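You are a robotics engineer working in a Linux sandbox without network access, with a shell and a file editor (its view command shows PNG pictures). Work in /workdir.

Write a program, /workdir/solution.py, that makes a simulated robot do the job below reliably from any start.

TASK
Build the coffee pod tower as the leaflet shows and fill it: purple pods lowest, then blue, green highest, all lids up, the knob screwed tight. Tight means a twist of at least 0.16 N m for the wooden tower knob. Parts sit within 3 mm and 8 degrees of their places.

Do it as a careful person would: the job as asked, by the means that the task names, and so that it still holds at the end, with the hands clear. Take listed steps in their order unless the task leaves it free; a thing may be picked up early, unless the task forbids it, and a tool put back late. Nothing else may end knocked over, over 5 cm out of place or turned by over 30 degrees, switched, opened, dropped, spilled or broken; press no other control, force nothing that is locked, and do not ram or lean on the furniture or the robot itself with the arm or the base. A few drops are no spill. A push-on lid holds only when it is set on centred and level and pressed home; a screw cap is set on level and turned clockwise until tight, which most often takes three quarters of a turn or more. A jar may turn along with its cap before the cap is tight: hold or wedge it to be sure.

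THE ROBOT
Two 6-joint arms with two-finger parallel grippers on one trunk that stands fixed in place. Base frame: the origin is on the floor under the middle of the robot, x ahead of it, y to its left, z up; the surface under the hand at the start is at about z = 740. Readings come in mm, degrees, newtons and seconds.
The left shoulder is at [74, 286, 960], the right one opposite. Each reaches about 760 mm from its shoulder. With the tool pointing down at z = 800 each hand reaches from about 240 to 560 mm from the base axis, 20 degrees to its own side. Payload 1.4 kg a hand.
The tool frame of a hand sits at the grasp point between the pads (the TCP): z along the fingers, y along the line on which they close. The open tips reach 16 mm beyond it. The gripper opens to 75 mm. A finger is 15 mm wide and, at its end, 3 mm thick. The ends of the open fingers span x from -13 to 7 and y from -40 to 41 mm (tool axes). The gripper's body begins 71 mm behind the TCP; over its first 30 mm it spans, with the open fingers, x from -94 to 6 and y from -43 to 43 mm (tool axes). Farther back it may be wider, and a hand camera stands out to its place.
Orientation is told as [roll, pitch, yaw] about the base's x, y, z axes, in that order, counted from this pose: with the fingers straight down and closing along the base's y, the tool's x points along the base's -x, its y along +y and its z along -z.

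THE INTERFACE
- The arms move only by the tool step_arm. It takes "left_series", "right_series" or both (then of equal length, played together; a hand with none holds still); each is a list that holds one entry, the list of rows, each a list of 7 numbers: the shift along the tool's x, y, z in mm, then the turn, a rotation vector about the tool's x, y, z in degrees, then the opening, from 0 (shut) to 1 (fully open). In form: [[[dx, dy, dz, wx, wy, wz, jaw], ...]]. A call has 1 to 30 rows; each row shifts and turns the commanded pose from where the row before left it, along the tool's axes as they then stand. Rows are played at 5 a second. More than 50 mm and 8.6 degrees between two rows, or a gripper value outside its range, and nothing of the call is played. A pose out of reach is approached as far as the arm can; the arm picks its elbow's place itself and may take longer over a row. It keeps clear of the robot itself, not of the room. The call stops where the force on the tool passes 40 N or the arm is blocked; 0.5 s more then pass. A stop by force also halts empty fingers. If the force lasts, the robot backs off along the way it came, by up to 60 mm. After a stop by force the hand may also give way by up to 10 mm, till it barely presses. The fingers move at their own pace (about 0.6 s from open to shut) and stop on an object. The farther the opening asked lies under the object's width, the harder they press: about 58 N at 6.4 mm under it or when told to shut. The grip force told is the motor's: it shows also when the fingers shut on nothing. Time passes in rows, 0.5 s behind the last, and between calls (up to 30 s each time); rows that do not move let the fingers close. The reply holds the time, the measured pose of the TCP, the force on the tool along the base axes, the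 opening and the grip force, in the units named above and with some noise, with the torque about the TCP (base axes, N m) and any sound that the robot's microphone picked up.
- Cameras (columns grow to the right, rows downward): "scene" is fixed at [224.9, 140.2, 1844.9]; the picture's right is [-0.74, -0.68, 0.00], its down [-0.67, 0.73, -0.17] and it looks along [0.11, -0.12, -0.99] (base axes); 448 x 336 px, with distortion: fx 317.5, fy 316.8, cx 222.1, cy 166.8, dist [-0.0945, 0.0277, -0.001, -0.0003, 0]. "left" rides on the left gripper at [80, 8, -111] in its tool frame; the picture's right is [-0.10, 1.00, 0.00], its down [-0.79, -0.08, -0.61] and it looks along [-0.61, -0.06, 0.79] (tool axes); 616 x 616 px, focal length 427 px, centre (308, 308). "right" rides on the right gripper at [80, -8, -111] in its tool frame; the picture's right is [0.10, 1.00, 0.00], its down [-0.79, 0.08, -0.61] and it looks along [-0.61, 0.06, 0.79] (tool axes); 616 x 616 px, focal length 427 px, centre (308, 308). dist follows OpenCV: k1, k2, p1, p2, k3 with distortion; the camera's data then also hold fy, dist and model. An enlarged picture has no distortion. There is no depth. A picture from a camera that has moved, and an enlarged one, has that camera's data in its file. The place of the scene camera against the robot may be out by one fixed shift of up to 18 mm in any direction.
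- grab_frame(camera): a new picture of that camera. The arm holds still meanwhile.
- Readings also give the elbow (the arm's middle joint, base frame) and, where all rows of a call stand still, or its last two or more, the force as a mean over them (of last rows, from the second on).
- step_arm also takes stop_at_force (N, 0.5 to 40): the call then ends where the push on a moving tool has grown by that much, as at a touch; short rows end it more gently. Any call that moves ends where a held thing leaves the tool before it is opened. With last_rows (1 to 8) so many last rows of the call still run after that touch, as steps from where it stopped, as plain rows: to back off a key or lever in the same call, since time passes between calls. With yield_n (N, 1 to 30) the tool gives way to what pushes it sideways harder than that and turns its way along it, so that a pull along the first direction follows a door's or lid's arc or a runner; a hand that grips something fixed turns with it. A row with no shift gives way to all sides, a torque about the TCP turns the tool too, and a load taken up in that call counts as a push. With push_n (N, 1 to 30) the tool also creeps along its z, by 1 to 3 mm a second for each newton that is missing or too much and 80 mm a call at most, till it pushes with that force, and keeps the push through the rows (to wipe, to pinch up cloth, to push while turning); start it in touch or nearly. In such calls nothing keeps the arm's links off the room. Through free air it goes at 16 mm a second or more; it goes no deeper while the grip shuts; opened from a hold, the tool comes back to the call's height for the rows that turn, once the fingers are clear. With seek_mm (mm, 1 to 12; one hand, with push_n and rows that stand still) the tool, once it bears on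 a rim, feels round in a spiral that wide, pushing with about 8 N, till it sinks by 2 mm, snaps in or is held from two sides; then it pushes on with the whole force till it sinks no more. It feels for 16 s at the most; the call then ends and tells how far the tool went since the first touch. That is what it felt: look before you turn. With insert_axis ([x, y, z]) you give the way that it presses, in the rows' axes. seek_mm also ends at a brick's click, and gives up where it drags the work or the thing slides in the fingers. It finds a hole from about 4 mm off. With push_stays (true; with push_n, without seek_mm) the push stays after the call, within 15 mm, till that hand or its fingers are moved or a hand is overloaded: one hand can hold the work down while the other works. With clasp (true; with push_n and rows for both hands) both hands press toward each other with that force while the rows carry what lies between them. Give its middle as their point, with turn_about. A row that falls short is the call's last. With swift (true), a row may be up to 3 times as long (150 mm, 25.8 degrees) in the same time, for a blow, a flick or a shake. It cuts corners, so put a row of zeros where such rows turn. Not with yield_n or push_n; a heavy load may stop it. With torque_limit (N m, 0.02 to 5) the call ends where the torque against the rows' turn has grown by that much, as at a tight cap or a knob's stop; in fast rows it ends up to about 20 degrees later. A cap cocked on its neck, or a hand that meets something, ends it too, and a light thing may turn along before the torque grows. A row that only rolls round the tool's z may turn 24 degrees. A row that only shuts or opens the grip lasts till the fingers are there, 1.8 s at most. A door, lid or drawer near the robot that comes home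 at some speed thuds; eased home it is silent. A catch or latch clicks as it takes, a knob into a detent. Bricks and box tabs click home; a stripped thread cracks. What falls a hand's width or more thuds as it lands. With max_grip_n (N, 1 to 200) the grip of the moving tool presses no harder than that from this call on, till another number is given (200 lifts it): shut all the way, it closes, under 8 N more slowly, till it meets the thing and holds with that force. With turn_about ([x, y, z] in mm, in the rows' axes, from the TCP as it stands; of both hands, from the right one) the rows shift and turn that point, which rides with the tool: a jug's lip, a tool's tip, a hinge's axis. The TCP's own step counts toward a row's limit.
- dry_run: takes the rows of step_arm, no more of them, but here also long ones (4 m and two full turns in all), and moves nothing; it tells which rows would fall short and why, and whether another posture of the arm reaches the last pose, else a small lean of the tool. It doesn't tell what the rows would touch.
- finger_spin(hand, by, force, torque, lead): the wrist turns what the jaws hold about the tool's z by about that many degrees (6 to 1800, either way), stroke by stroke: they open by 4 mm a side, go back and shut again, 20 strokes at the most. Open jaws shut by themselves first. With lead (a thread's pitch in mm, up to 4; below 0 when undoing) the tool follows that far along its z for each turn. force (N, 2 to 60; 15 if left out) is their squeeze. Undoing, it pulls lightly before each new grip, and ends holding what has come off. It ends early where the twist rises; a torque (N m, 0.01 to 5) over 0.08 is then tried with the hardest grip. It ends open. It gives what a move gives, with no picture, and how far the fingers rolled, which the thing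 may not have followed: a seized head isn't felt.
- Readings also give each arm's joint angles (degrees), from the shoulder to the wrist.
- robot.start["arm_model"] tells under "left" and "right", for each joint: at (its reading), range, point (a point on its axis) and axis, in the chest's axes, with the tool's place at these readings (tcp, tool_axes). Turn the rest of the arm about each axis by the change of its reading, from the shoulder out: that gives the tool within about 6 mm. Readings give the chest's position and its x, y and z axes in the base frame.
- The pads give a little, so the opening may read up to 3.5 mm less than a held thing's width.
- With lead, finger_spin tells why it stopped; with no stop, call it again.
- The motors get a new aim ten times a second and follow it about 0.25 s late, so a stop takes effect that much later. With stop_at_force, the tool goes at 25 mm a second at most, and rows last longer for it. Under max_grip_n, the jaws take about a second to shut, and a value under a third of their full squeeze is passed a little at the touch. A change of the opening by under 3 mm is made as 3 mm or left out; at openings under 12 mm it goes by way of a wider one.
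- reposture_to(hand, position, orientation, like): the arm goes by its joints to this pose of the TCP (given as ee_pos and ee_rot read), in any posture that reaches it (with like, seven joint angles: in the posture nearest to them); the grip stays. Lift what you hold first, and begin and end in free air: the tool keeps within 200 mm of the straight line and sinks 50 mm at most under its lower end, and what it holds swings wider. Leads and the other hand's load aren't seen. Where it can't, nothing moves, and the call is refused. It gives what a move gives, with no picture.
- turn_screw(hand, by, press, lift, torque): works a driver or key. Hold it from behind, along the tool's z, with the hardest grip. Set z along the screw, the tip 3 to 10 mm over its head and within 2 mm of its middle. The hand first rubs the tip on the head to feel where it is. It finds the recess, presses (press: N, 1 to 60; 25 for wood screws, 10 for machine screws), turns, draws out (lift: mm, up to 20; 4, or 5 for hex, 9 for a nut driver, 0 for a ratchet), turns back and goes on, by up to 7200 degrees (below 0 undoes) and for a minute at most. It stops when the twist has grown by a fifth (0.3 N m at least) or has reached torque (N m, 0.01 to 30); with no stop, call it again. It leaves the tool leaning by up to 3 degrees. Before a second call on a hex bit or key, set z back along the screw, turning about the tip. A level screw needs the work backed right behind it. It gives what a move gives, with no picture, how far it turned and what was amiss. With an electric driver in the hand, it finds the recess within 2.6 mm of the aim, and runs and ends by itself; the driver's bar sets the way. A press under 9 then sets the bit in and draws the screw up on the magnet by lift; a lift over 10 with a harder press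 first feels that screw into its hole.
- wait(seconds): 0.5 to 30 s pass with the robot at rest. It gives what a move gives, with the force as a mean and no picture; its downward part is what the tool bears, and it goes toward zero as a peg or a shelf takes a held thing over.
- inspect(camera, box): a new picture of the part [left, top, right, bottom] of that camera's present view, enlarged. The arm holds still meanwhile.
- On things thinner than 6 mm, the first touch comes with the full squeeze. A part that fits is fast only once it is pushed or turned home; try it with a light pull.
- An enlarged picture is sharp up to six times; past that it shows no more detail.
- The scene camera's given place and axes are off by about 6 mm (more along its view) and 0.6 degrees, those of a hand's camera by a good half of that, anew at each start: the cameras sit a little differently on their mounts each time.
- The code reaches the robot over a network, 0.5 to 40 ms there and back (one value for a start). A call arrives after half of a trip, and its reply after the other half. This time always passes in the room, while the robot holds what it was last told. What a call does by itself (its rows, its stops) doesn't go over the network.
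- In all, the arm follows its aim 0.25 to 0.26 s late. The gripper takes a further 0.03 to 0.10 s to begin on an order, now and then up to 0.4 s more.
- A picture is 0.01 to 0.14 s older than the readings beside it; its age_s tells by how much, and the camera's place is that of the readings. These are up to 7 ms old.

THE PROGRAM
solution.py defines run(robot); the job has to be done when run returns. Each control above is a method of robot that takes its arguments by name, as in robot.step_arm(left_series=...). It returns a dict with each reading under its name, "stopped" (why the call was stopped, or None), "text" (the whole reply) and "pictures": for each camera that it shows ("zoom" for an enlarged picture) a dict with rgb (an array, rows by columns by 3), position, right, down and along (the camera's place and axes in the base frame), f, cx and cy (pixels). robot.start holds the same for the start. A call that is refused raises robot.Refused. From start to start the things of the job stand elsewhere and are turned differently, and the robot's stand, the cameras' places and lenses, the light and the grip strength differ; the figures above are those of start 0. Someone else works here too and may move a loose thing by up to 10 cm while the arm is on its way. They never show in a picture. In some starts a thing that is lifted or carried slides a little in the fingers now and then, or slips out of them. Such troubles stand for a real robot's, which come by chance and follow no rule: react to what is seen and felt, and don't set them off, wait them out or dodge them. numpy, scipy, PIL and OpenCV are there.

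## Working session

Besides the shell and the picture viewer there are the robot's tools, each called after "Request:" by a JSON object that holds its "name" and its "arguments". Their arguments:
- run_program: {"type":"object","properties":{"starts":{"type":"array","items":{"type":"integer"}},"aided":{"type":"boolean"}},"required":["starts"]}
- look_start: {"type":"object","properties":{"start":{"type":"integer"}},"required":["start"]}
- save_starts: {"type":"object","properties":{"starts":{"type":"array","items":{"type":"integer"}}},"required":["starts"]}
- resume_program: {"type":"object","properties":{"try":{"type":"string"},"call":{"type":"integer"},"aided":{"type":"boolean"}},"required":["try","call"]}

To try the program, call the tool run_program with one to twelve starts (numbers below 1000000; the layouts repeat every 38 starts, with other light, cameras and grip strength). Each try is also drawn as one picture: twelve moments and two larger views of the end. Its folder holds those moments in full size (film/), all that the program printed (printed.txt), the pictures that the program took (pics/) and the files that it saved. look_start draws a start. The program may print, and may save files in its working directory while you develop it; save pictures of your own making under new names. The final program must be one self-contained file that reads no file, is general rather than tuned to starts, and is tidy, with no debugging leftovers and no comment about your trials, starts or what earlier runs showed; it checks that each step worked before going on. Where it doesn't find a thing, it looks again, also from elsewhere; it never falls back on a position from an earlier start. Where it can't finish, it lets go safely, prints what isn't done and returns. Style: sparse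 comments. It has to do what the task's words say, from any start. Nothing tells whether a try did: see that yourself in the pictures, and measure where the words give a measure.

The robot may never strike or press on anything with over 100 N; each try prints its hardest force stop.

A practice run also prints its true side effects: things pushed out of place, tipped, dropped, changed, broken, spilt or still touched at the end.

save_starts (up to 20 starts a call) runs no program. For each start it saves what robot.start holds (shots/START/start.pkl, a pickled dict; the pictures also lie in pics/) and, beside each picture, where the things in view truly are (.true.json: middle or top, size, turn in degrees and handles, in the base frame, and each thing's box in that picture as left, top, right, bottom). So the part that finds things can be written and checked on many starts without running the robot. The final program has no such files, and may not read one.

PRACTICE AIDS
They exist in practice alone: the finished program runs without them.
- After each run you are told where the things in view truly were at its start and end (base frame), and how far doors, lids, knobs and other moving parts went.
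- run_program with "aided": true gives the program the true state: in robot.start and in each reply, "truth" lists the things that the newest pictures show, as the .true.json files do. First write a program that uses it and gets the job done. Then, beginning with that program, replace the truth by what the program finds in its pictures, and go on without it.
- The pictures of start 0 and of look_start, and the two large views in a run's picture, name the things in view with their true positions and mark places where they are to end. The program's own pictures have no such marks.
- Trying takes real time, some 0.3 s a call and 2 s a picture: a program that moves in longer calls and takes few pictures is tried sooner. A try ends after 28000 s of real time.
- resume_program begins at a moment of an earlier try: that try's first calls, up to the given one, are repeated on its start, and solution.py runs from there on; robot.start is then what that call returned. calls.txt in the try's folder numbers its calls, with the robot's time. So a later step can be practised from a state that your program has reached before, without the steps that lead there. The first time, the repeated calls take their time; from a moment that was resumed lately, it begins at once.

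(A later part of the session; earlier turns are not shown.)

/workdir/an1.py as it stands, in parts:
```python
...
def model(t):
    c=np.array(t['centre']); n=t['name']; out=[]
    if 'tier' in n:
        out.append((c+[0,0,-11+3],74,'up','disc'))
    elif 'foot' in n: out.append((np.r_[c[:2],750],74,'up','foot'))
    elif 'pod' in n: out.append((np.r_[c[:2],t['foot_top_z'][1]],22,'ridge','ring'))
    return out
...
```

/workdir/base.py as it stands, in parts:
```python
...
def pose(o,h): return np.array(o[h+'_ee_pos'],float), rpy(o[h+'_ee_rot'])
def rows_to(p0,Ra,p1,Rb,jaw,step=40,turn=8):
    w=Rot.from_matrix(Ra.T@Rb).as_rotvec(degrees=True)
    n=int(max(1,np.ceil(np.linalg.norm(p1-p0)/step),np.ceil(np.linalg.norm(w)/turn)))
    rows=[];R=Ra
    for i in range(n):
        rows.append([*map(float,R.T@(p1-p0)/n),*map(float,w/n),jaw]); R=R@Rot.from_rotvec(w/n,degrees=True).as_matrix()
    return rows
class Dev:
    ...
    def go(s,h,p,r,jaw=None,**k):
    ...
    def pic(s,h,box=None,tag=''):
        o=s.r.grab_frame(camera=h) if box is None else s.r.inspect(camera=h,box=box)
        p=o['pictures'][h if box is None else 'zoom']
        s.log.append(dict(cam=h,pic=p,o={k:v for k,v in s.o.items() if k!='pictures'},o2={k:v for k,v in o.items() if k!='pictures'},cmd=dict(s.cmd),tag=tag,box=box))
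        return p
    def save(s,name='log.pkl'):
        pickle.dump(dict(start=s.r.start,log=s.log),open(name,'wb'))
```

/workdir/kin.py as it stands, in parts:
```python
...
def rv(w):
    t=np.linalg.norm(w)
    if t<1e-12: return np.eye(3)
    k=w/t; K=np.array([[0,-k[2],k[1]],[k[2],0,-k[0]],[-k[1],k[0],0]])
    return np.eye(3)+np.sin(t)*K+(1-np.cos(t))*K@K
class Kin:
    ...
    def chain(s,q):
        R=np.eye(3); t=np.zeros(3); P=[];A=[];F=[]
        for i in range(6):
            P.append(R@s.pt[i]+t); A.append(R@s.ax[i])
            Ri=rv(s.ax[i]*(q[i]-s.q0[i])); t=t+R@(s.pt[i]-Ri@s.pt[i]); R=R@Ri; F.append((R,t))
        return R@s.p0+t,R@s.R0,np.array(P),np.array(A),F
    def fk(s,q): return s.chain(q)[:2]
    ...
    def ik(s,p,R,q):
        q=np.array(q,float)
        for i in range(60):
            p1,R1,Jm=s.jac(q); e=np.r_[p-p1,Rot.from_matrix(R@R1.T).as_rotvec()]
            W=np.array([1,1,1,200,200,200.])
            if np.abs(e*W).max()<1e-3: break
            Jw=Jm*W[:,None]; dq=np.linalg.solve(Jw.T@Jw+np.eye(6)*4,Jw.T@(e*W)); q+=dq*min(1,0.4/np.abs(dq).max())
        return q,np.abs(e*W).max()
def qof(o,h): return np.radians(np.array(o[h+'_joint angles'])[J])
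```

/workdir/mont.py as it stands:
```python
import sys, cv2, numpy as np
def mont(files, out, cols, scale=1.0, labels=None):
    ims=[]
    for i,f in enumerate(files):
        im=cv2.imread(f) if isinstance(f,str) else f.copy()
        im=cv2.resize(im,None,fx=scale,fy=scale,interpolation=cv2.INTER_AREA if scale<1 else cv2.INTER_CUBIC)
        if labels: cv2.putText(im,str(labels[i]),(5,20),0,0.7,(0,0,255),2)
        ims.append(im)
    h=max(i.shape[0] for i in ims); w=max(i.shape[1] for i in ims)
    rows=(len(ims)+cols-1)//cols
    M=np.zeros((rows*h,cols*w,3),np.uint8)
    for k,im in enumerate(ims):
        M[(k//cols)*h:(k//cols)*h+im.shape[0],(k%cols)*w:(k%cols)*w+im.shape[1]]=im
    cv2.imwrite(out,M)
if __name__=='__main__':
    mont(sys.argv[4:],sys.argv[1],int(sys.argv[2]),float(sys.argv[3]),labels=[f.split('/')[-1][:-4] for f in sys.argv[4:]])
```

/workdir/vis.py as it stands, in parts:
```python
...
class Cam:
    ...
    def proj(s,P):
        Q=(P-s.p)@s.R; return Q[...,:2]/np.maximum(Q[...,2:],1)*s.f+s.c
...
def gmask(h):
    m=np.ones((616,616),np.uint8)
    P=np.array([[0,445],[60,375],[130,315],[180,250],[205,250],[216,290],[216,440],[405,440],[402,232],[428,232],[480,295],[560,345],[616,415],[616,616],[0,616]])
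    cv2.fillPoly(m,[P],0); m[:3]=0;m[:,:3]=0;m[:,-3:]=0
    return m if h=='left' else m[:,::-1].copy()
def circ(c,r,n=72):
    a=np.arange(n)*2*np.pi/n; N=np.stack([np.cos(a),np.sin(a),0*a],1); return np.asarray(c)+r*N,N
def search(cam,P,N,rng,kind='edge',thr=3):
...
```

View /workdir/view/a.png

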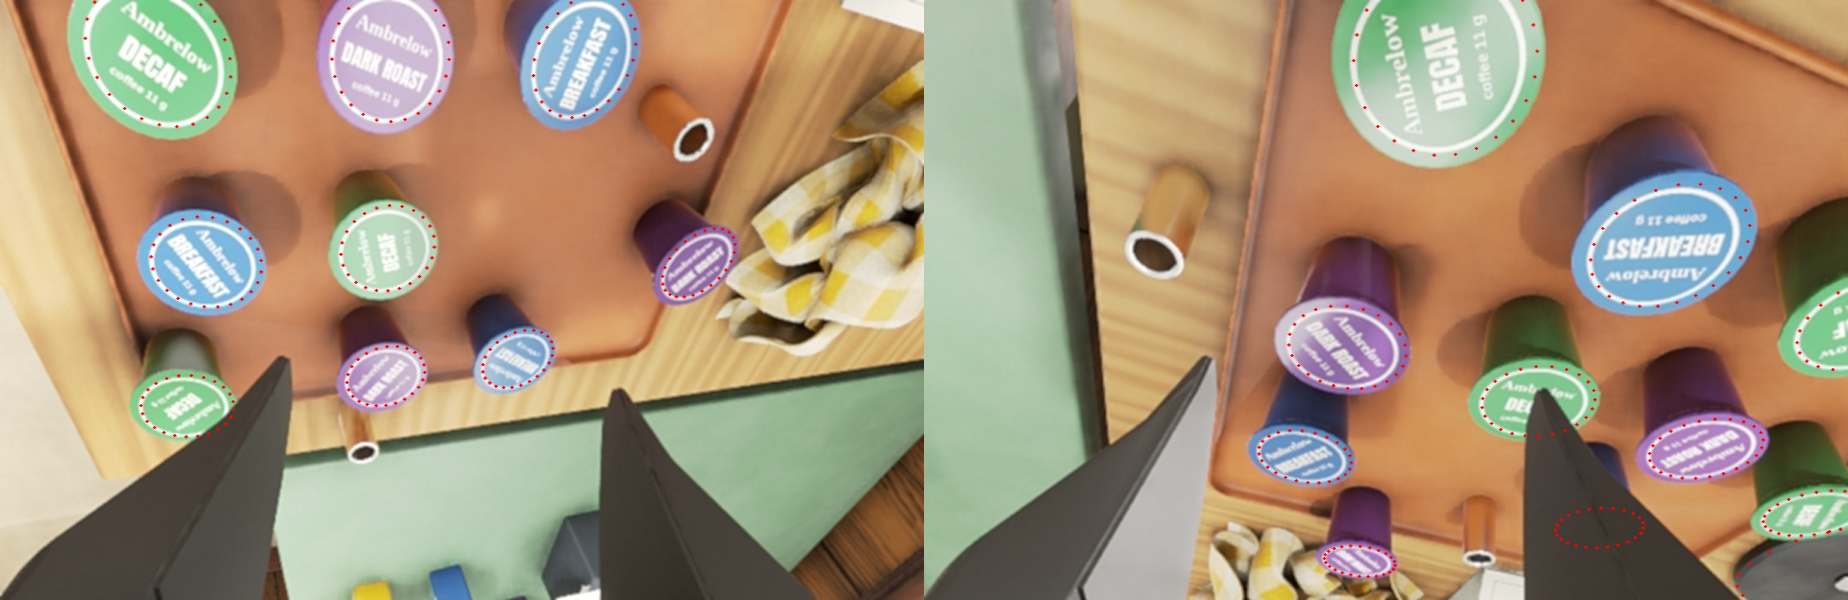

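```bash
cd /workdir; sed -i "s/,22,'ridge','ring'/,20.8,'ridge','ring'/; s/            w=r+75/            r=int(round(r)); w=r+75/" an1.py; python3 an1.py | grep right | head -20
cat > an3.py <<'E'
from an1 import *
def torques(K,q):
    p,R,P,A,F=K.chain(q)
    com=[(P[1]+P[2])/2,(P[2]+P[3])/2,P[4],P[5],p+R@[-35,0,-90]]; m=[1.3,1.0,0.45,0.4,0.7]
    t=np.zeros(6)
    for j in range(1,6):
        for k in range(j-1,5): t[j]+=A[j]@np.cross(com[k]-P[j],[0,0,-9.81*m[k]])/1000
    return t
if __name__=='__main__':
 for s in (0,7):
  D=pickle.load(open(f'runs/006_start{s}/log.pkl','rb')); F=pickle.load(open(f'fit{s}.pkl','rb'))
  for h in ('left','right'):
    K=Kin(D['start']['arm_model'][h]); dat=[]
    for l,(p,R,q) in zip(D['log'],F):
        if l['cam']!=h or q is None or q[0]<0.7 or q[1]<140: continue
        c=Cam(l['pic']); pm,Rm=pose(l['o'],h); qq=qof(l['o'],h); qc,_=K.ik(*l['cmd'][h],qq)
        dat.append((qq,torques(K,qq),Rm.T@(c.p-pm),Rm.T@c.R,p,R,qc))
    mp=np.mean([d[2] for d in dat],0); mR=Rot.from_matrix([d[3] for d in dat]).mean().as_matrix()
    def res(x,pri):
        out=[]
        for q,t,_,_,p,R,qc in dat:
            pf,Rf=K.fk(q+np.radians(x[:6]+x[6:12]*t+x[24:30]*(q-K.q0)))
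            Rb=rv(np.radians(x[21:24])); pf=Rb@(pf-K.pt[0])+K.pt[0]+x[18:21]; Rf=Rb@Rf
            pc=pf+Rf@(mp+x[12:15]); Rc=Rf@rv(np.radians(x[15:18]))@mR
            g=np.array([0,-50,250.])
            out+=[*(pc+Rc@g-p-R@g),*Rot.from_matrix(Rc@R.T).as_rotvec(degrees=True)*3]
        return np.r_[out,x/pri]
    for name,pri in dict(off=[5]*6+[1e-3]*6+[3]*3+[.4]*3+[1e-3]*12,sag=[5]*6+[1]*6+[3]*3+[.4]*3+[1e-3]*12,base=[5]*6+[1]*6+[3]*3+[.4]*3+[5]*3+[1]*3+[1e-3]*6,gain=[5]*6+[1]*6+[3]*3+[.4]*3+[5]*3+[1]*3+[1]*6).items():
        r=least_squares(res,np.zeros(30),args=(np.array(pri),),loss='soft_l1'); e=r.fun[:-30].reshape(-1,6)
        print(s,h,len(dat),name,'mad',np.median(np.abs(e),0)*1.48/[1,1,1,3,3,3]); print('    ',r.x[:6],r.x[6:12],r.x[12:18],r.x[18:24],r.x[24:])
E
python3 an3.py
```

```text
0 51 right [  0.67 121.  ] [8.16 0.65 5.81] [-0.25  0.94 -2.16] 
0 54 right [  0.44 283.  ] [-7.86  0.23  2.71] [ 0.18 -1.05 -2.44] 
0 57 right [  0.53 203.  ] [10.09  8.4   5.23] [-0.65  0.81 -3.13] rep
0 60 right [  0.57 247.  ] [1.67 8.06 3.2 ] [-0.97  0.11 -2.53] 
0 63 right [  0.56 306.  ] [-2.54  8.91  3.46] [ 0.16  0.21 -2.82] 
0 66 right [  0.6 251. ] [6.26 3.13 8.43] [ 1.42  0.47 -2.6 ] 
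0 69 right [  0.59 195.  ] [ -8.   -12.61   1.82] [ 2.09 -0.59 -2.73] 
0 72 right [  0.56 292.  ] [-5.11 -6.85  5.96] [ 0.31 -0.68 -2.71] 
0 75 right [  0.53 359.  ] [-5.04  6.71  2.5 ] [-0.4  -0.36 -2.89] 
0 78 right [  0.57 145.  ] [-2.35  9.85  1.  ] [-1.25 -0.75 -3.05] rep
0 81 right [  0.59 223.  ] [13.76  0.83  3.32] [-0.77  1.61 -2.21] 
0 84 right [  0.56 393.  ] [ 7.2  -2.42  8.24] [ 1.22  0.06 -2.59] 
0 87 right [  0.62 234.  ] [7.95 3.75 3.95] [-0.76  0.67 -2.45] rep
0 90 right [  0.54 367.  ] [3.39 7.56 7.  ] [ 0.63  0.56 -2.65] 
0 93 right [  0.68 315.  ] [-3.22  6.76  4.01] [ 0.97  0.12 -2.58] 
0 96 right [  0.53 173.  ] [10.46  1.08  5.25] [ 0.17  1.22 -2.41] 
7 51 right [  0.51 291.  ] [12.13  0.39 10.98] [-6.22 -1.67  5.34] 
7 54 right [ 0.57 84.  ] [ 4.43 -6.33 -2.83] [-0.09  0.44 -2.05] 
7 57 right [ 0.62 95.  ] [-15.64   8.96  -7.52] [-6.92 -1.32  6.13] rep
7 60 right [  0.54 103.  ] [  0.58  40.36 -21.58] [-12.95   0.7   -0.91] 
0 left 35 off mad [1.48 1.85 1.27 0.28 0.63 0.19]
     [ 1.81  0.53  0.02  0.03  3.49 -4.03] [-0. -0.  0.  0. -0.  0.] [ 0.32 -0.28 -2.56 -0.05 -0.23  0.03] [ 0. -0. -0. -0. -0. -0.] [-0. -0.  0. -0.  0.  0.]
0 left 35 sag mad [1.25 1.47 1.24 0.36 0.51 0.17]
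     [ 1.78  0.73 -0.88  0.04  3.48 -4.05] [ 0.   -0.02  0.15  0.3  -0.57  0.02] [ 0.36 -0.33 -2.14 -0.05 -0.27  0.03] [ 0. -0. -0. -0. -0. -0.] [-0. -0.  0. -0.  0.  0.]
0 left 35 base mad [0.75 0.8  1.05 0.39 0.48 0.19]
     [ 0.96  0.49  0.02  0.15  3.67 -4.87] [0.   0.04 0.03 0.37 0.24 0.04] [ 0.52 -0.1  -2.03 -0.06 -0.25  0.03] [ 2.22 -6.33 -1.42 -0.27 -0.69 -0.04] [-0. -0. -0. -0. -0.  0.]
0 left 35 gain mad [0.83 0.66 0.91 0.37 0.54 0.14]
     [ 0.6   0.4  -1.1   0.72  3.69 -4.87] [-0.    0.07  0.08 -0.2   0.01  0.02] [ 0.44 -0.13 -2.68 -0.08 -0.25  0.03] [ 0.35 -6.57 -4.6  -0.3  -0.63 -0.02] [-0.43 -0.51 -0.16 -0.82 -0.14  0.05]
0 right 2 off mad [0.26 0.18 0.03 0.32 0.06 0.13]
     [ 0.62 -0.79  0.17  0.09  1.51  3.28] [-0. -0.  0.  0.  0.  0.] [ 2.16  3.41 -1.   -0.42 -0.59 -0.07] [ 0. -0. -0.  0.  0.  0.] [-0. -0.  0. -0.  0. -0.]
0 right 2 sag mad [0.19 0.16 0.06 0.28 0.05 0.08]
     [ 0.74 -1.08 -1.63 -0.09  1.36  3.35] [-0.    0.05  0.35  0.59  0.1   0.01] [ 1.93  1.56 -1.05 -0.07 -0.6  -0.04] [ 0. -0.  0.  0.  0.  0.] [-0.  0.  0. -0.  0. -0.]
0 right 2 base mad [0.15 0.1  0.06 0.17 0.03 0.04]
     [ 1.52 -1.4  -1.1  -0.23  1.6   4.13] [-0.    0.02  0.29  0.47  0.09  0.  ] [ 0.86  1.34 -0.8  -0.08 -0.35 -0.03] [-0.34 -4.21  0.25  0.21  0.27  0.06] [-0.  0.  0. -0.  0. -0.]
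0 right 2 gain mad [0.13 0.09 0.05 0.17 0.03 0.04]
     [ 1.47 -1.52 -0.95 -0.23  1.56  4.09] [0.   0.04 0.23 0.38 0.09 0.  ] [ 0.85  1.06 -0.71 -0.07 -0.36 -0.02] [-0.31 -3.97  0.23  0.18  0.28  0.06] [-0.04  0.06  0.29 -0.18  0.01 -0.01]
7 left 42 off mad [1.22 1.79 0.78 0.26 0.31 0.23]
     [ 0.08  0.01  0.68 -0.72  0.21  1.65] [-0.  0.  0.  0. -0.  0.] [-3.81 -0.5   1.52  0.19  0.12  0.  ] [ 0.  0. -0. -0. -0. -0.] [-0.  0. -0. -0.  0. -0.]
7 left 42 sag mad [1.34 1.61 0.71 0.26 0.3  0.22]
     [ 0.06 -0.41  0.54 -0.63  0.17  1.63] [-0.    0.04 -0.    0.79 -0.33  0.15] [-3.72 -0.47  2.93  0.11  0.12  0.  ] [ 0.  0. -0. -0. -0. -0.] [-0.  0. -0. -0.  0. -0.]
7 left 42 base mad [0.9  0.95 0.48 0.22 0.31 0.22]
     [ 0.01 -0.41  1.51 -0.35  0.49  1.54] [ 0.    0.09 -0.09  0.58  0.33  0.2 ] [-3.35 -0.65 -0.84  0.04  0.1   0.01] [ 4.46  0.94 -5.65 -0.11 -1.19 -0.  ] [-0.  0. -0. -0.  0. -0.]
7 left 42 gain mad [0.82 0.89 0.54 0.21 0.28 0.16]
     [-0.38  0.83  0.61 -0.24  0.5   1.54] [-0.   -0.05 -0.01  0.34  0.37  0.09] [-3.37 -0.56 -1.43  0.07  0.11  0.01] [ 2.39  0.32 -6.47 -0.15 -1.07  0.01] [-0.5   0.57 -0.22 -0.33  0.1  -0.01]
7 right 1 off mad [0.04 0.09 0.04 0.08 0.03 0.02]
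     [ 3.2   4.02 -3.29  3.21  5.93 -1.24] [ 0.  0. -0.  0. -0. -0.] [-0.3   0.44 -0.35  0.04 -0.01 -0.02] [ 0.  0.  0. -0. -0.  0.] [ 0.  0. -0. -0.  0. -0.]
7 right 1 sag mad [0.02 0.06 0.04 0.06 0.01 0.01]
     [ 3.21  1.61 -1.72  3.25  5.93 -1.23] [ 0.    0.41 -0.34  0.02 -0.03 -0.  ] [-0.16  0.27 -0.33  0.04 -0.01 -0.02] [ 0.  0.  0. -0. -0.  0.] [ 0.  0. -0. -0.  0. -0.]
7 right 1 base mad [0.02 0.05 0.04 0.05 0.01 0.01]
     [ 2.94  1.53 -1.55  2.99  5.74 -1.42] [ 0.    0.38 -0.31  0.02 -0.02 -0.  ] [-0.16  0.24 -0.3   0.04 -0.01 -0.02] [ 0.27  0.9   0.67 -0.2  -0.08  0.1 ] [ 0.  0. -0. -0.  0. -0.]
7 right 1 gain mad [0.02 0.05 0.04 0.05 0.01 0.01]
     [ 2.8   1.53 -1.55  2.97  5.73 -1.32] [ 0.    0.38 -0.3   0.02 -0.02 -0.  ] [-0.16  0.24 -0.3   0.04 -0.01 -0.02] [ 0.27  0.9   0.67 -0.2  -0.08  0.1 ] [ 0.12  0.   -0.02 -0.05  0.05 -0.07]
```

```bash
cd /workdir; cat > an4.py <<'E'
from an3 import *
import scipy.sparse as sp
G0=dict(dr=74,dz=3,rc=50,ro=23,ri=20,rz=11,hr=11,hz=22,sq=5.7,fr=74,fz=10,cr=12,cz=14,pr=20.8,pz=45,lr=25.5,f=1.)
GN=list(G0)
def curves(t,g,x,cp):
    c=np.array([*(np.array(t['centre'][:2])+x[:2]),t['foot_top_z'][0]]); n=t['name']; out=[]
    def C(c_,r,k,kind,side=0,h=0):
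        P,N=circ(c_,r,k); near=N@(cp-np.r_[t['centre'][:2],0]-np.r_[(c_-c)[:2],0])
        keep=np.ones(k,bool)
        if side==1: keep=near>0.25*(cp[2]-c[2])
        if side==-1: keep=near<-0.1*(cp[2]-c[2])
        if side==2: P[near>r,2]-=h
        out.append((P[keep],N[keep],kind))
    if 'tier' in n:
        C(c+[0,0,g['dz']],g['dr'],90,'up',-1); C(c,g['dr'],90,'up',1)
        for k in range(4):
            a=np.radians(t['yaw']+x[2]+45+90*k); e=c+[g['rc']*np.cos(a),g['rc']*np.sin(a),g['rz']]
            C(e,g['ri'],32,'up',-1); C(e,g['ro'],32,'down',1)
        C(c+[0,0,g['hz']],g['hr'],24,'down',1)
        for k in range(4):
            a=np.radians(t['yaw']+x[2]+90*k); N=np.array([np.cos(a),np.sin(a),0]); Tn=np.cross([0,0,1],N)
            out.append((c+[0,0,g['hz']]+N*g['sq']+np.linspace(-3.5,3.5,4)[:,None]*Tn,np.tile(N,(4,1)),'up'))
    elif 'foot' in n:
        C(c+[0,0,g['fz']],g['fr'],90,'up',-1); C(c+[0,0,g['cz']],g['cr'],32,'down')
    elif 'pod' in n: C(c+[0,0,g['pz']],g['pr'],40,'ridge'); C(c+[0,0,g['pz']],g['lr'],40,'edge',-1)
    return out
def run(s,h,free):
    D=pickle.load(open(f'runs/006_start{s}/log.pkl','rb')); F=pickle.load(open(f'fit{s}.pkl','rb'))
    T=[t for t in {(t['name'],tuple(t['centre'])):t for l in D['log'] for t in l['o2']['truth']}.values() if 'sleeve' not in t['name']]
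    K=Kin(D['start']['arm_model'][h]); L=[l for l in D['log'] if l['cam']==h]; F=[f for l,f in zip(D['log'],F) if l['cam']==h]
    cams=[Cam(l['pic']) for l in L]; qs=[qof(l['o'],h) for l in L]; ts=[torques(K,q) for q in qs]
    for i,l in enumerate(L):
        cams[i].mask=gmask(h); qs[i]=K.ik(*pose(l['o'],h),qs[i])[0]*0.5+qs[i]*0.5
    mp=np.mean([pose(l['o'],h)[1].T@(c.p-pose(l['o'],h)[0]) for l,c in zip(L,cams)],0); mR=Rot.from_matrix([pose(l['o'],h)[1].T@c.R for l,c in zip(L,cams)]).mean().as_matrix()
    def kpose(x,i):
        pf,Rf=K.fk(qs[i]+np.radians(x[:6]+x[6:12]*ts[i]))
        Rb=rv(np.radians(x[21:24])); pf=Rb@(pf-K.pt[0])+K.pt[0]+x[18:21]; Rf=Rb@Rf
        return pf+Rf@(mp+x[12:15]),Rf@rv(np.radians(x[15:18]))@mR
    pri=np.array([5]*6+[1]*6+[3]*3+[.4]*3+[5]*3+[1]*3)
    def res(x):
        out=[]
        for i,(p,R,q) in enumerate(F):
            if q is None or q[1]<140: continue
            pc,Rc=kpose(x,i); g=np.array([0,-50,250.]); out+=[*(pc+Rc@g-p-R@g),*Rot.from_matrix(Rc@R.T).as_rotvec(degrees=True)*3]
        return np.r_[out,x/pri]
    th=least_squares(res,np.zeros(24),loss='soft_l1').x
    th=least_squares(res,th,loss='cauchy').x
    n=len(L); dp=np.zeros((n,6)); ob=np.zeros((len(T),3)); g=np.array(list(G0.values()),float)
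    gs=np.array([(0.02 if k=='f' else 2) if k in free else 1e-4 for k in GN])
    def setcam(i,th,d,f):
        p,R=kpose(th,i); cams[i].R=R@rv(np.radians(d[3:])); cams[i].p=p+R@d[:3]+(R-cams[i].R)@[0,0,200]; cams[i].f=426.8*f
    for it,rng in enumerate((5,4,3,2,2,1.5,1.5)):
        N=24+len(g)+ob.size+dp.size; H=np.zeros((N,N)); b=np.zeros(N); tot=[]; infos=[]
        for i,cam in enumerate(cams):
            setcam(i,th,dp[i],g[-1]); cp=kpose(th,i)[0]; Hi=np.zeros((6,6))
            for j,t in enumerate(T):
                if np.linalg.norm(cp-t['centre'])>450: continue
                cs=curves(t,dict(zip(GN,g)),ob[j],cp); ss=[search(cam,P,Nn,rng,k,5) if len(P) else (np.zeros((0,2)),np.zeros((0,2)),np.zeros(0,bool),np.zeros(0)) for P,Nn,k in cs]
                uv,nn,ok,st=[np.concatenate(x) for x in zip(*ss)]; P=np.concatenate([c[0] for c in cs]); ok&=(P-cam.p)@cam.R[:,2]>30
                if ok.sum()<12: continue
                fr=lambda P: ((cam.proj(P)-uv)*nn).sum(1)[ok]
                gp=lambda g,o: np.concatenate([c[0] for c in curves(t,dict(zip(GN,g)),o,cp)])
                r=fr(P); cols=[];idx=[]
                for k in range(len(g)-1):
                    if GN[k] in free:
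                        P2=gp(g+np.eye(len(g))[k]*1e-5,ob[j])
                        if len(P2)==len(P): cols.append((fr(P2)-r)/1e-5); idx.append(24+k)
                for k in range(3):
                    P2=gp(g,ob[j]+np.eye(3)[k]*1e-5)
                    if len(P2)==len(P): cols.append((fr(P2)-r)/1e-5); idx.append(24+len(g)+3*j+k)
                cam.f+=426.8e-5; cols.append((fr(P)-r)/1e-5); idx.append(24+len(g)-1); cam.f-=426.8e-5
                Q=((P-cam.p)@cam.R)[ok]; Jq=cam.f*np.c_[nn[ok]/Q[:,2:],-(nn[ok]*Q[:,:2]).sum(1)/Q[:,2]**2]
                Jd=np.c_[-Jq,np.radians(np.cross(Jq,Q-[0,0,200]))]
                if not infos or infos[-1][0]!=i:
                    p0,Ra=kpose(th,i); M=[]
                    for k in range(24):
                        p1,Rb=kpose(th+np.eye(24)[k]*1e-4,i); M.append(np.r_[Ra.T@(p1+Rb[:,2]*200-p0-Ra[:,2]*200),Rot.from_matrix(Ra.T@Rb).as_rotvec(degrees=True)]/1e-4)
                    infos.append([i,np.array(M).T,0])
                Jm=np.c_[np.array(cols).T,Jd,Jd@infos[-1][1]]; idx+=list(24+len(g)+ob.size+6*i+np.arange(6))+list(range(24))
                w=1/(1+(r/(rng/4))**2)/0.6**2; H[np.ix_(idx,idx)]+=Jm.T@(Jm*w[:,None]); b[idx]-=Jm.T@(w*r); tot.append(r); infos[-1][2]+=ok.sum()
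        x=np.r_[th,g-list(G0.values()),ob.ravel(),dp.ravel()]; sg=np.r_[pri,gs,np.tile([.3,.3,.5],len(T)),np.tile([.5,.5,.5,.1,.1,.1],n)]
        dx=np.linalg.solve(H+np.diag(1/sg**2),b-x/sg**2); th+=dx[:24]; g+=dx[24:24+len(g)]; ob+=dx[24+len(g):24+len(g)+ob.size].reshape(-1,3); dp+=dx[-dp.size:].reshape(-1,6)
    print(s,h,'med res',np.median(np.abs(np.concatenate(tot))),{k:round(float(v),3) for k,v in zip(GN,g) if k in free}); print(th[:6],th[6:12],th[12:18],th[18:]); print('dp rms',dp.std(0))
    for i,cam in enumerate(cams): setcam(i,th,dp[i],g[-1])
    pickle.dump(dict(th=th,dp=dp,qs=qs,ts=ts,poses=[(c.p,c.R) for c in cams],qc=[K.ik(*l['cmd'][h],q)[0] for l,q in zip(L,qs)],tags=[l['tag'] for l in L],K=K,mp=mp,mR=mR,n={i:k for i,_,k in infos}),open(f'ba{s}{h}.pkl','wb'))
    return cams,T,ob,g
if __name__=='__main__':
    s=int(sys.argv[1])
    cams,T,ob,g=run(s,'left','dz rc ro ri rz hr hz sq fz cr cz f'.split())
    ims=[]
    for cam in cams[0:24:4]:
        im=cv2.resize(cam.rgb[:400,:,::-1],None,fx=1.5,fy=1.5,interpolation=cv2.INTER_CUBIC)
        for t,o in zip(T,ob):
            for P,_,_ in curves(t,dict(zip(GN,g)),o,cam.p):
                for uv in cam.proj(P): cv2.circle(im,tuple(np.int32(np.clip((uv+.5)*1.5-.5,-1e4,1e4)*16)),12,(0,0,255),-1,cv2.LINE_AA,4)
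        ims.append(im)
    mont(ims[:4],f'view/a{s}.png',2)
    run(s,'right','pr pz lr f'.split())
E
export OMP_NUM_THREADS=1; time (python3 an4.py 0 > o0.txt & python3 an4.py 7 > o7.txt; wait); cat o0.txt o7.txt
```

```text
0 left med res 0.16900721008093023 {'dz': 2.354, 'rc': 50.085, 'ro': 22.484, 'ri': 20.065, 'rz': 11.668, 'hr': 11.135, 'hz': 21.042, 'sq': 5.269, 'fz': 8.929, 'cr': 13.256, 'cz': 14.97, 'f': 0.999}
[ 1.09 -0.32  0.94  0.22  3.74 -4.72] [-0.    0.06 -0.09  0.71  1.05  0.13] [ 0.28  0.37 -0.81  0.02 -0.16  0.02] [ 3.69 -6.   -1.47 -0.23 -0.52 -0.04]
dp rms [0.48 0.5  0.43 0.06 0.08 0.1 ]
0 right med res 0.07147300793312931 {'pr': 20.334, 'pz': 45.334, 'lr': 25.435, 'f': 0.999}
[-0.15  0.18  0.44  0.27 -0.45  2.73] [-0.    0.05 -0.05  0.7   0.72  0.9 ] [-0.32  3.66 -4.76  0.42 -0.01 -0.12] [ 2.91 -2.31 -2.51 -0.   -1.14 -0.01]
dp rms [0.6  0.65 0.34 0.07 0.09 0.13]
7 left med res 0.15366846094181877 {'dz': 2.351, 'rc': 50.078, 'ro': 22.583, 'ri': 19.982, 'rz': 11.841, 'hr': 11.203, 'hz': 21.045, 'sq': 5.347, 'fz': 8.41, 'cr': 13.121, 'cz': 14.556, 'f': 1.0}
[ 0.06 -0.22  1.5  -0.26  0.44  1.59] [ 0.    0.06 -0.13  0.91  1.42 -0.36] [-3.9  -0.6   3.19  0.1   0.34  0.  ] [ 3.91  0.74 -1.55  0.11 -1.08 -0.  ]
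dp rms [0.62 0.57 0.4  0.1  0.11 0.19]
7 right med res 0.08002362687398651 {'pr': 20.368, 'pz': 44.407, 'lr': 25.466, 'f': 0.999}
[ 1.36  0.83  1.31  0.47  2.93 -5.37] [ 0.    0.02 -0.16  0.86  1.03  0.55] [-1.26  0.93  0.02  0.33 -0.11 -0.07] [ 5.15  3.21 -3.57 -0.3  -1.77  0.05]
dp rms [0.74 0.65 0.52 0.1  0.13 0.17]
real	1m21.902s
user	2m20.518s
sys	0m12.072s
```

View /workdir/view/a7.png

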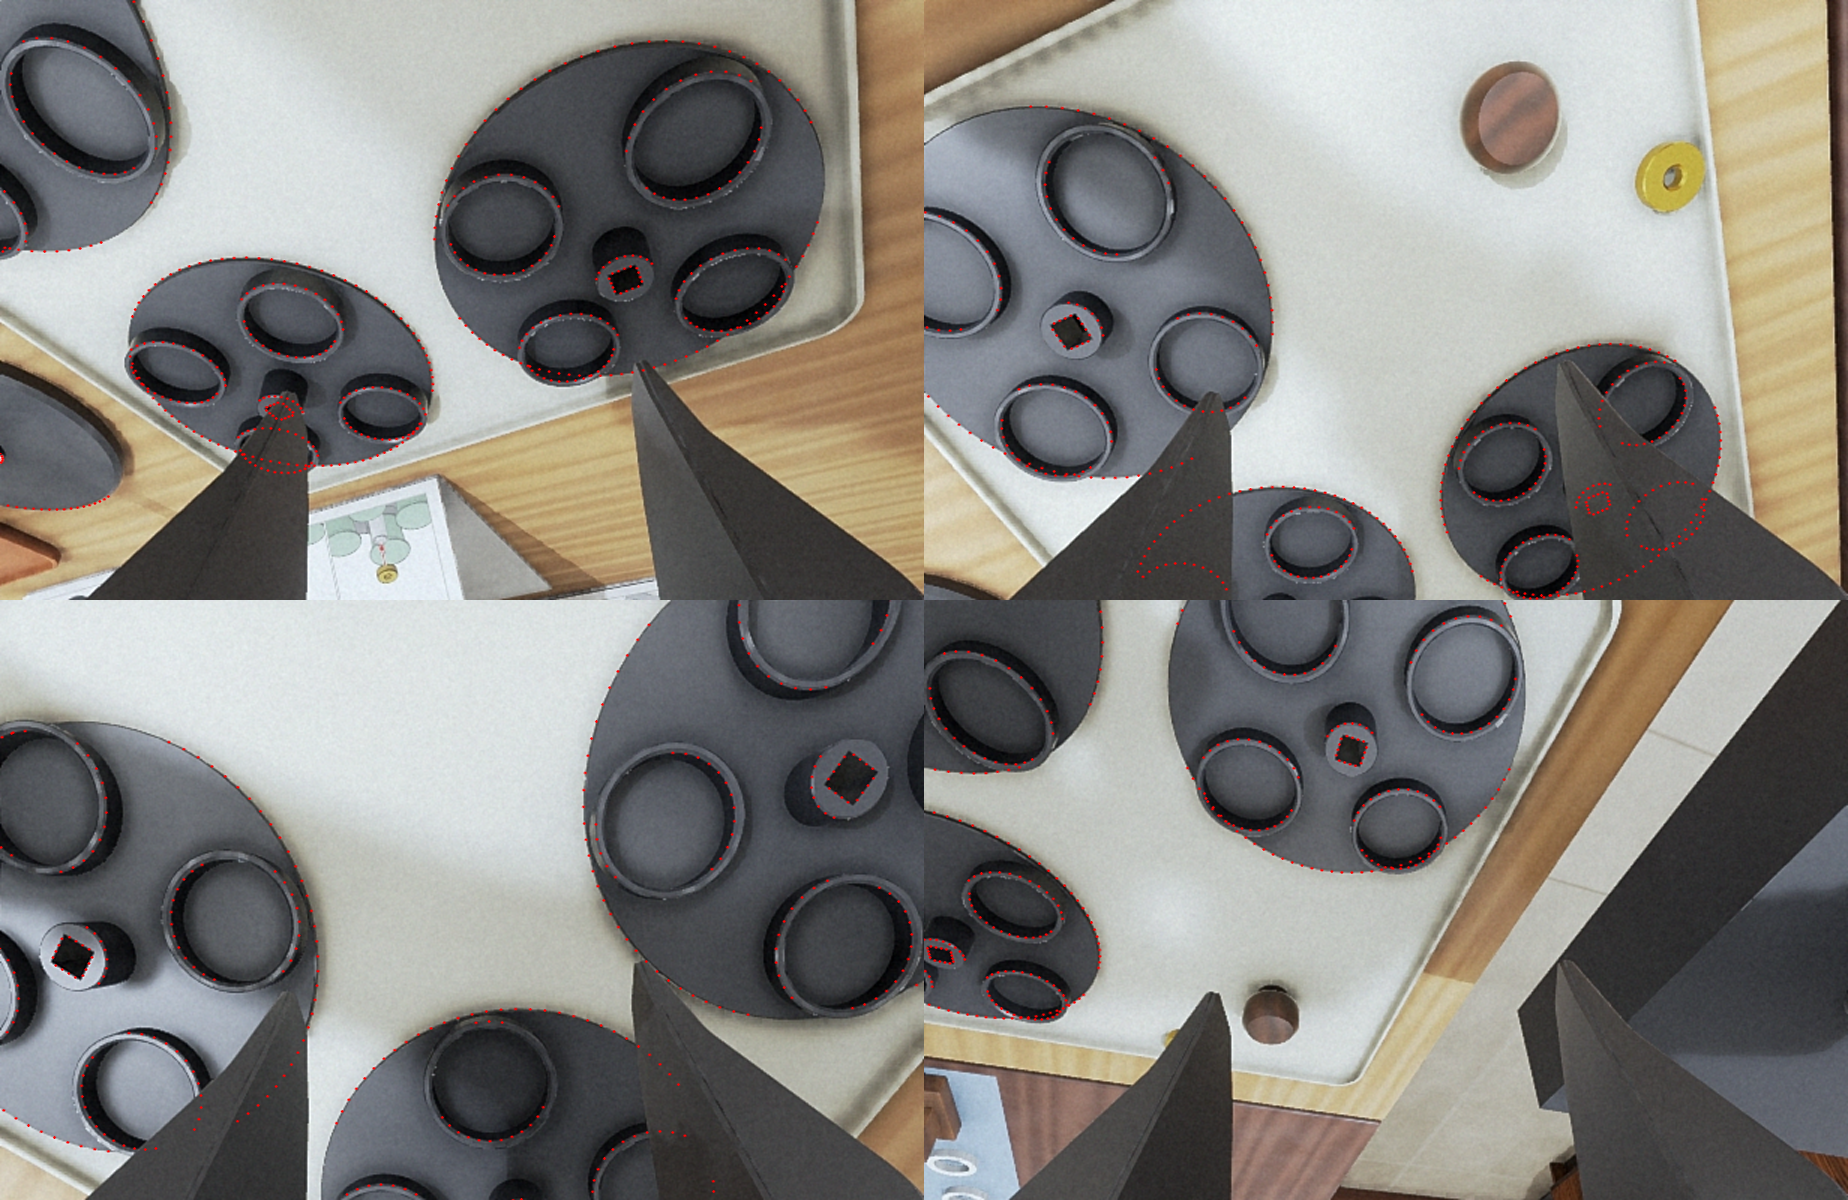

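```bash
cd /workdir; cat > an5.py <<'E'
from an3 import *
def moments(K,q):
    p,R,P,A,F=K.chain(q)
    com=[(P[1]+P[2])/2,(P[2]+P[3])/2,P[4],P[5],p+R@[-35,0,-90]]; m=[1.3,1.0,0.45,0.4,0.7]
    M=np.zeros((6,3))
    for j in range(6):
        for k in range(max(0,j-1),5): M[j]+=np.cross(com[k]-P[j],[0,0,-9.81*m[k]])/1000
    return M
sets={}
for s in (0,7):
  for h in ('left','right'):
    B=pickle.load(open(f'ba{s}{h}.pkl','rb')); K=B['K']; th=B['th']; rows=[]
    qprev=B['qs'][0]
    for i,q in enumerate(B['qs']):
        mv=np.sign(q-qprev); 
        if B['tags'][i]=='rep': mv=np.sign([1,1,-1,1,1,1])*(-1 if B['tags'][i-1]!='rep' else 1)
        qprev=q
        if B['n'].get(i,0)<200: continue
        qq=q+np.radians(th[:6]); p,R,P,A,F=K.chain(qq); pc=p+R@B['mp']; Rc=R@B['mR']; g=pc+Rc[:,2]*200
        pt,Rt=B['poses'][i]; y=np.r_[pt+Rt[:,2]*200-g,Rot.from_matrix(Rt@Rc.T).as_rotvec(degrees=True)]
        tw=lambda a,c: np.r_[np.radians(np.cross(a,g-c)),a]
        M=moments(K,qq); t=(M*A).sum(1); f={}
        for j in range(6):
            T=tw(A[j],P[j]); f['off',j]=T; f['sag',j]=T*t[j]; f['play',j]=T*np.tanh(t[j]/0.1); f['mv',j]=T*mv[j]; f['gain',j]=T*(q[j]-np.mean(B['qs'],0)[j]); f['sin',j]=T*np.sin(q[j]); f['cos',j]=T*np.cos(q[j]); f['sin2',j]=T*np.sin(2*q[j]); f['cos2',j]=T*np.cos(2*q[j])
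            f['bend',j]=tw(M[j]-A[j]*t[j],P[j]); f['lag',j]=T*np.degrees(B['qc'][i][j]-q[j])
            for k in range(3):
                f['dhp',j*3+k]=np.r_[F[j][0][:,k],0,0,0]; f['dhr',j*3+k]=tw(F[j][0][:,k],P[j])
        for k in range(3):
            f['cam',k]=np.r_[R[:,k],0,0,0]; f['camr',k]=tw(R[:,k],pc); f['base',k]=np.eye(6)[k]; f['baser',k]=tw(np.eye(3)[k],P[0])
        rows.append((f,y))
    sets[s,h]=rows
W=np.array([1,1,1,5,5,5.])/0.4
sig=dict(off=4,sag=1,play=.3,mv=.3,gain=1,sin=.5,cos=.5,sin2=.3,cos2=.3,bend=.5,lag=.3,dhp=1,dhr=.3,cam=3,camr=.4,base=5,baser=1)
def fitm(groups,show=()):
    out=[]
    for key,rows in sets.items():
        ks=[k for k in rows[0][0] if k[0] in groups or k in groups]; X=np.array([[f[k]*W for k in ks] for f,_ in rows]).transpose(0,2,1); Y=np.array([y*W for _,y in rows])
        H=np.einsum('nij,nik->jk',X,X)+np.diag([1/sig[k[0]]**2 for k in ks]); b=np.einsum('nij,ni->j',X,Y); x=np.linalg.solve(H,b)
        e=np.array([Y[i]-X[i]@np.linalg.solve(H-X[i].T@X[i],b-X[i].T@Y[i]) for i in range(len(Y))])/W
        out+=[np.sqrt((e[:,:3]**2).mean()),np.sqrt((e[:,3:]**2).mean())]
        for g in show: print('   ',key,g,np.array([v for k,v in zip(ks,x) if k[0]==g]))
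    print(groups,np.array(out))
if __name__=='__main__':
  b=['off','cam','camr']
  fitm(b); b+=['sag']; fitm(b)
  for g in ('base','baser','bend','play'): fitm(b+[g])
  b+=['base','baser']; fitm(b)
  for g in (['play'],['mv'],['gain'],['sin','cos'],['sin2','cos2'],['bend'],['lag'],['dhp'],['dhr']): fitm(b+g)
  fitm(b+['play','mv','gain','bend'],['sag','play','mv','gain','bend','base','baser'])
E
python3 an5.py
```

```text
['off', 'cam', 'camr'] [1.2  0.18 0.98 0.19 1.08 0.22 1.72 0.31]
['off', 'cam', 'camr', 'sag'] [1.1  0.16 0.79 0.17 0.9  0.18 1.48 0.31]
['off', 'cam', 'camr', 'sag', 'base'] [0.58 0.1  0.63 0.16 0.69 0.18 1.24 0.27]
['off', 'cam', 'camr', 'sag', 'baser'] [1.11 0.15 0.77 0.13 0.79 0.16 1.09 0.18]
['off', 'cam', 'camr', 'sag', 'bend'] [1.05 0.15 0.8  0.16 0.87 0.18 1.44 0.3 ]
['off', 'cam', 'camr', 'sag', 'play'] [1.08 0.16 0.78 0.16 0.89 0.18 1.47 0.31]
['off', 'cam', 'camr', 'sag', 'base', 'baser'] [0.53 0.09 0.57 0.12 0.59 0.15 0.69 0.16]
['off', 'cam', 'camr', 'sag', 'base', 'baser', 'play'] [0.53 0.09 0.53 0.11 0.59 0.15 0.65 0.15]
['off', 'cam', 'camr', 'sag', 'base', 'baser', 'mv'] [0.51 0.08 0.41 0.08 0.52 0.13 0.59 0.11]
['off', 'cam', 'camr', 'sag', 'base', 'baser', 'gain'] [0.52 0.09 0.56 0.11 0.6  0.15 0.7  0.15]
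['off', 'cam', 'camr', 'sag', 'base', 'baser', 'sin', 'cos'] [0.51 0.09 0.55 0.11 0.6  0.15 0.7  0.15]
['off', 'cam', 'camr', 'sag', 'base', 'baser', 'sin2', 'cos2'] [0.52 0.09 0.54 0.12 0.6  0.15 0.71 0.15]
['off', 'cam', 'camr', 'sag', 'base', 'baser', 'bend'] [0.53 0.09 0.57 0.12 0.6  0.15 0.69 0.16]
['off', 'cam', 'camr', 'sag', 'base', 'baser', 'lag'] [0.53 0.09 0.5  0.1  0.56 0.14 0.63 0.13]
['off', 'cam', 'camr', 'sag', 'base', 'baser', 'dhp'] [0.52 0.09 0.56 0.12 0.6  0.15 0.69 0.16]
['off', 'cam', 'camr', 'sag', 'base', 'baser', 'dhr'] [0.55 0.09 0.56 0.12 0.61 0.15 0.72 0.16]
    (0, 'left') sag [ 0.    0.28 -0.07  0.59  0.52 -0.03]
    (0, 'left') play [ 0.   -0.   -0.    0.08 -0.02 -0.03]
    (0, 'left') mv [-0.04 -0.02  0.   -0.02 -0.02 -0.  ]
    (0, 'left') gain [-0.04 -0.45  0.31  0.2   0.09  0.01]
    (0, 'left') bend [-0.13  0.05  0.53  0.13 -0.18  0.12]
    (0, 'left') base [ 3.45 -5.75 -1.33]
    (0, 'left') baser [-0.18 -0.44 -0.  ]
    (0, 'right') sag [ 0.   -0.02 -0.09  0.23 -0.59  0.31]
    (0, 'right') play [ 0.   -0.    0.    0.16  0.09  0.28]
    (0, 'right') mv [-0.11 -0.03  0.01 -0.03 -0.03 -0.03]
    (0, 'right') gain [ 0.12 -0.2  -0.14 -0.16 -0.41 -0.02]
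    (0, 'right') bend [ 0.08  0.34 -0.15 -0.04  0.11 -0.01]
    (0, 'right') base [ 2.47 -2.45 -2.33]
    (0, 'right') baser [-0.01 -1.21  0.  ]
    (7, 'left') sag [ 0.    0.26 -0.14  0.82  1.95 -0.33]
    (7, 'left') play [ 0.   -0.   -0.    0.08  0.04 -0.3 ]
    (7, 'left') mv [-0.1  -0.03  0.01 -0.02 -0.05 -0.11]
    (7, 'left') gain [-0.04 -0.64  0.07 -0.11  0.12 -0.01]
    (7, 'left') bend [-0.1  -0.64 -0.21  0.07 -0.65 -0.12]
    (7, 'left') base [ 2.95  0.39 -3.12]
    (7, 'left') baser [ 0.08 -0.96  0.  ]
    (7, 'right') sag [ 0.    0.06  0.02 -0.08  0.16  0.11]
    (7, 'right') play [ 0.    0.   -0.01  0.19 -0.    0.1 ]
    (7, 'right') mv [-0.12 -0.03  0.01 -0.03 -0.03 -0.12]
    (7, 'right') gain [-0.08  0.29 -0.05 -0.32 -0.19  0.01]
    (7, 'right') bend [-0.05  0.28 -0.05  0.29  0.48  0.17]
    (7, 'right') base [ 4.98  3.3  -5.08]
    (7, 'right') baser [-0.35 -1.71  0.01]
['off', 'cam', 'camr', 'sag', 'base', 'baser', 'play', 'mv', 'gain', 'bend'] [0.49 0.09 0.36 0.07 0.53 0.13 0.54 0.11]
```

```bash
cd /workdir; python3 - <<'E'
from an3 import *
for s in (0,7):
  for h in ('left','right'):
    B=pickle.load(open(f'ba{s}{h}.pkl','rb')); qs=np.degrees(B['qs']); qc=np.degrees(B['qc'])
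    mv=np.sign(np.diff(qc,axis=0)); e=(qs-qc)[1:]; big=(np.abs(np.diff(qc,axis=0))>3)
    print(s,h)
    for j in range(6): print('  ',j,'up %.2f+-%.2f'%(e[big[:,j]&(mv[:,j]>0),j].mean(),e[big[:,j]&(mv[:,j]>0),j].std()),'down %.2f+-%.2f'%(e[big[:,j]&(mv[:,j]<0),j].mean(),e[big[:,j]&(mv[:,j]<0),j].std()))
E
cat base.py kin.py > solution.py; cat >> solution.py <<'E'
def run(robot):
    np.set_printoptions(precision=2,suppress=True,linewidth=200)
    d=Dev(robot); h='left'
    K=Kin(robot.start['arm_model'][h]); rec=[]
    def goq(q,tag,extra=0):
        p,R=K.fk(q); rows=rows_to(*d.cmd[h],p,R,1.0)+[[0,0,0,0,0,0,1.0]]*extra; d.cmd[h]=(p,R)
        d.o=robot.step_arm(left_series=[rows]); rec.append((tag,q.copy(),d.o))
        print(tag,'cmd',np.degrees(q-q0),'meas',np.degrees(qof(d.o,h)-q0),'pos',np.array(d.o['left_ee_pos'])-p,d.o['left_force'],d.o['time'])
    d.go(h,[480,300,900],[0,0,0]); q0=K.ik(*d.cmd[h],qof(d.o,h))[0]
    for i in range(3): goq(q0,'hold',3)
    for sg in (1,-1,-1,1):
        q=rec[-1][1]
        for i in range(8): q=q+sg*np.radians([.15,.15,.15,.25,.25,.25]); goq(q,'ramp')
    for i in range(3):
        d.o=robot.wait(seconds=4); print('wait',np.degrees(qof(d.o,h)-q0),d.o['left_ee_pos'],d.o['left_force'])
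    for j in range(6):
        for a in (2,0,-2,0): goq(q0+np.radians(a)*np.eye(6)[j],f'j{j}')
    d.go('left',[400,130,900],[0,0,0])
    d.go('right',[300,-274,960],[0,0,0])
    d.go('right',[330,-190,930],[55,0,0]); d.pic('right')
    d.go('right',[400,-190,960],[0,-75,90]); d.pic('right')
    d.go('left',[400,130,870],[0,0,0]); d.pic('right')
    d.go('left',[400,130,870],[0,0,90]); d.pic('right')
    d.go('left',[400,130,870],[0,0,-90]); d.pic('right')
    d.go('left',[400,130,870],[0,0,-90],0.0); d.pic('right'); d.pic('left')
    d.go('left',[400,130,870],[0,0,0],0.0); d.pic('right')
    d.go('left',[400,130,870],[0,0,0],0.3); d.pic('left')
    d.go('left',[400,130,870],[0,0,0],0.65); d.pic('left')
    d.go('left',[400,130,870],[0,0,0],1.0); d.pic('left')
    d.save()
E
```

```text
0 left
   0 up -0.04+-0.15 down 0.25+-0.22
   1 up -0.01+-0.31 down 0.46+-0.24
   2 up -0.45+-0.27 down -0.29+-0.42
   3 up 0.27+-0.34 down 0.34+-0.25
   4 up -0.12+-0.16 down 0.26+-0.16
   5 up -0.01+-0.23 down 0.27+-0.09
0 right
   0 up -0.02+-0.13 down 0.15+-0.14
   1 up -0.38+-0.36 down 0.37+-0.25
   2 up -0.29+-0.26 down 0.38+-0.64
   3 up -0.34+-0.38 down 0.33+-0.25
   4 up -0.02+-0.17 down 0.35+-0.18
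   5 up -0.08+-0.15 down 0.29+-0.23
7 left
   0 up -0.24+-0.17 down -0.09+-0.14
   1 up 0.04+-0.29 down 0.40+-0.30
   2 up -0.26+-0.22 down 0.05+-0.30
   3 up -0.17+-0.20 down 0.20+-0.29
   4 up -0.22+-0.24 down 0.16+-0.17
   5 up -0.20+-0.22 down 0.14+-0.18
7 right
   0 up -0.13+-0.16 down 0.26+-0.25
   1 up -0.17+-0.32 down 0.33+-0.27
   2 up -0.36+-0.21 down 0.08+-0.36
   3 up -0.06+-0.33 down 0.38+-0.25
   4 up -0.10+-0.22 down 0.26+-0.19
   5 up -0.16+-0.22 down 0.29+-0.19
```

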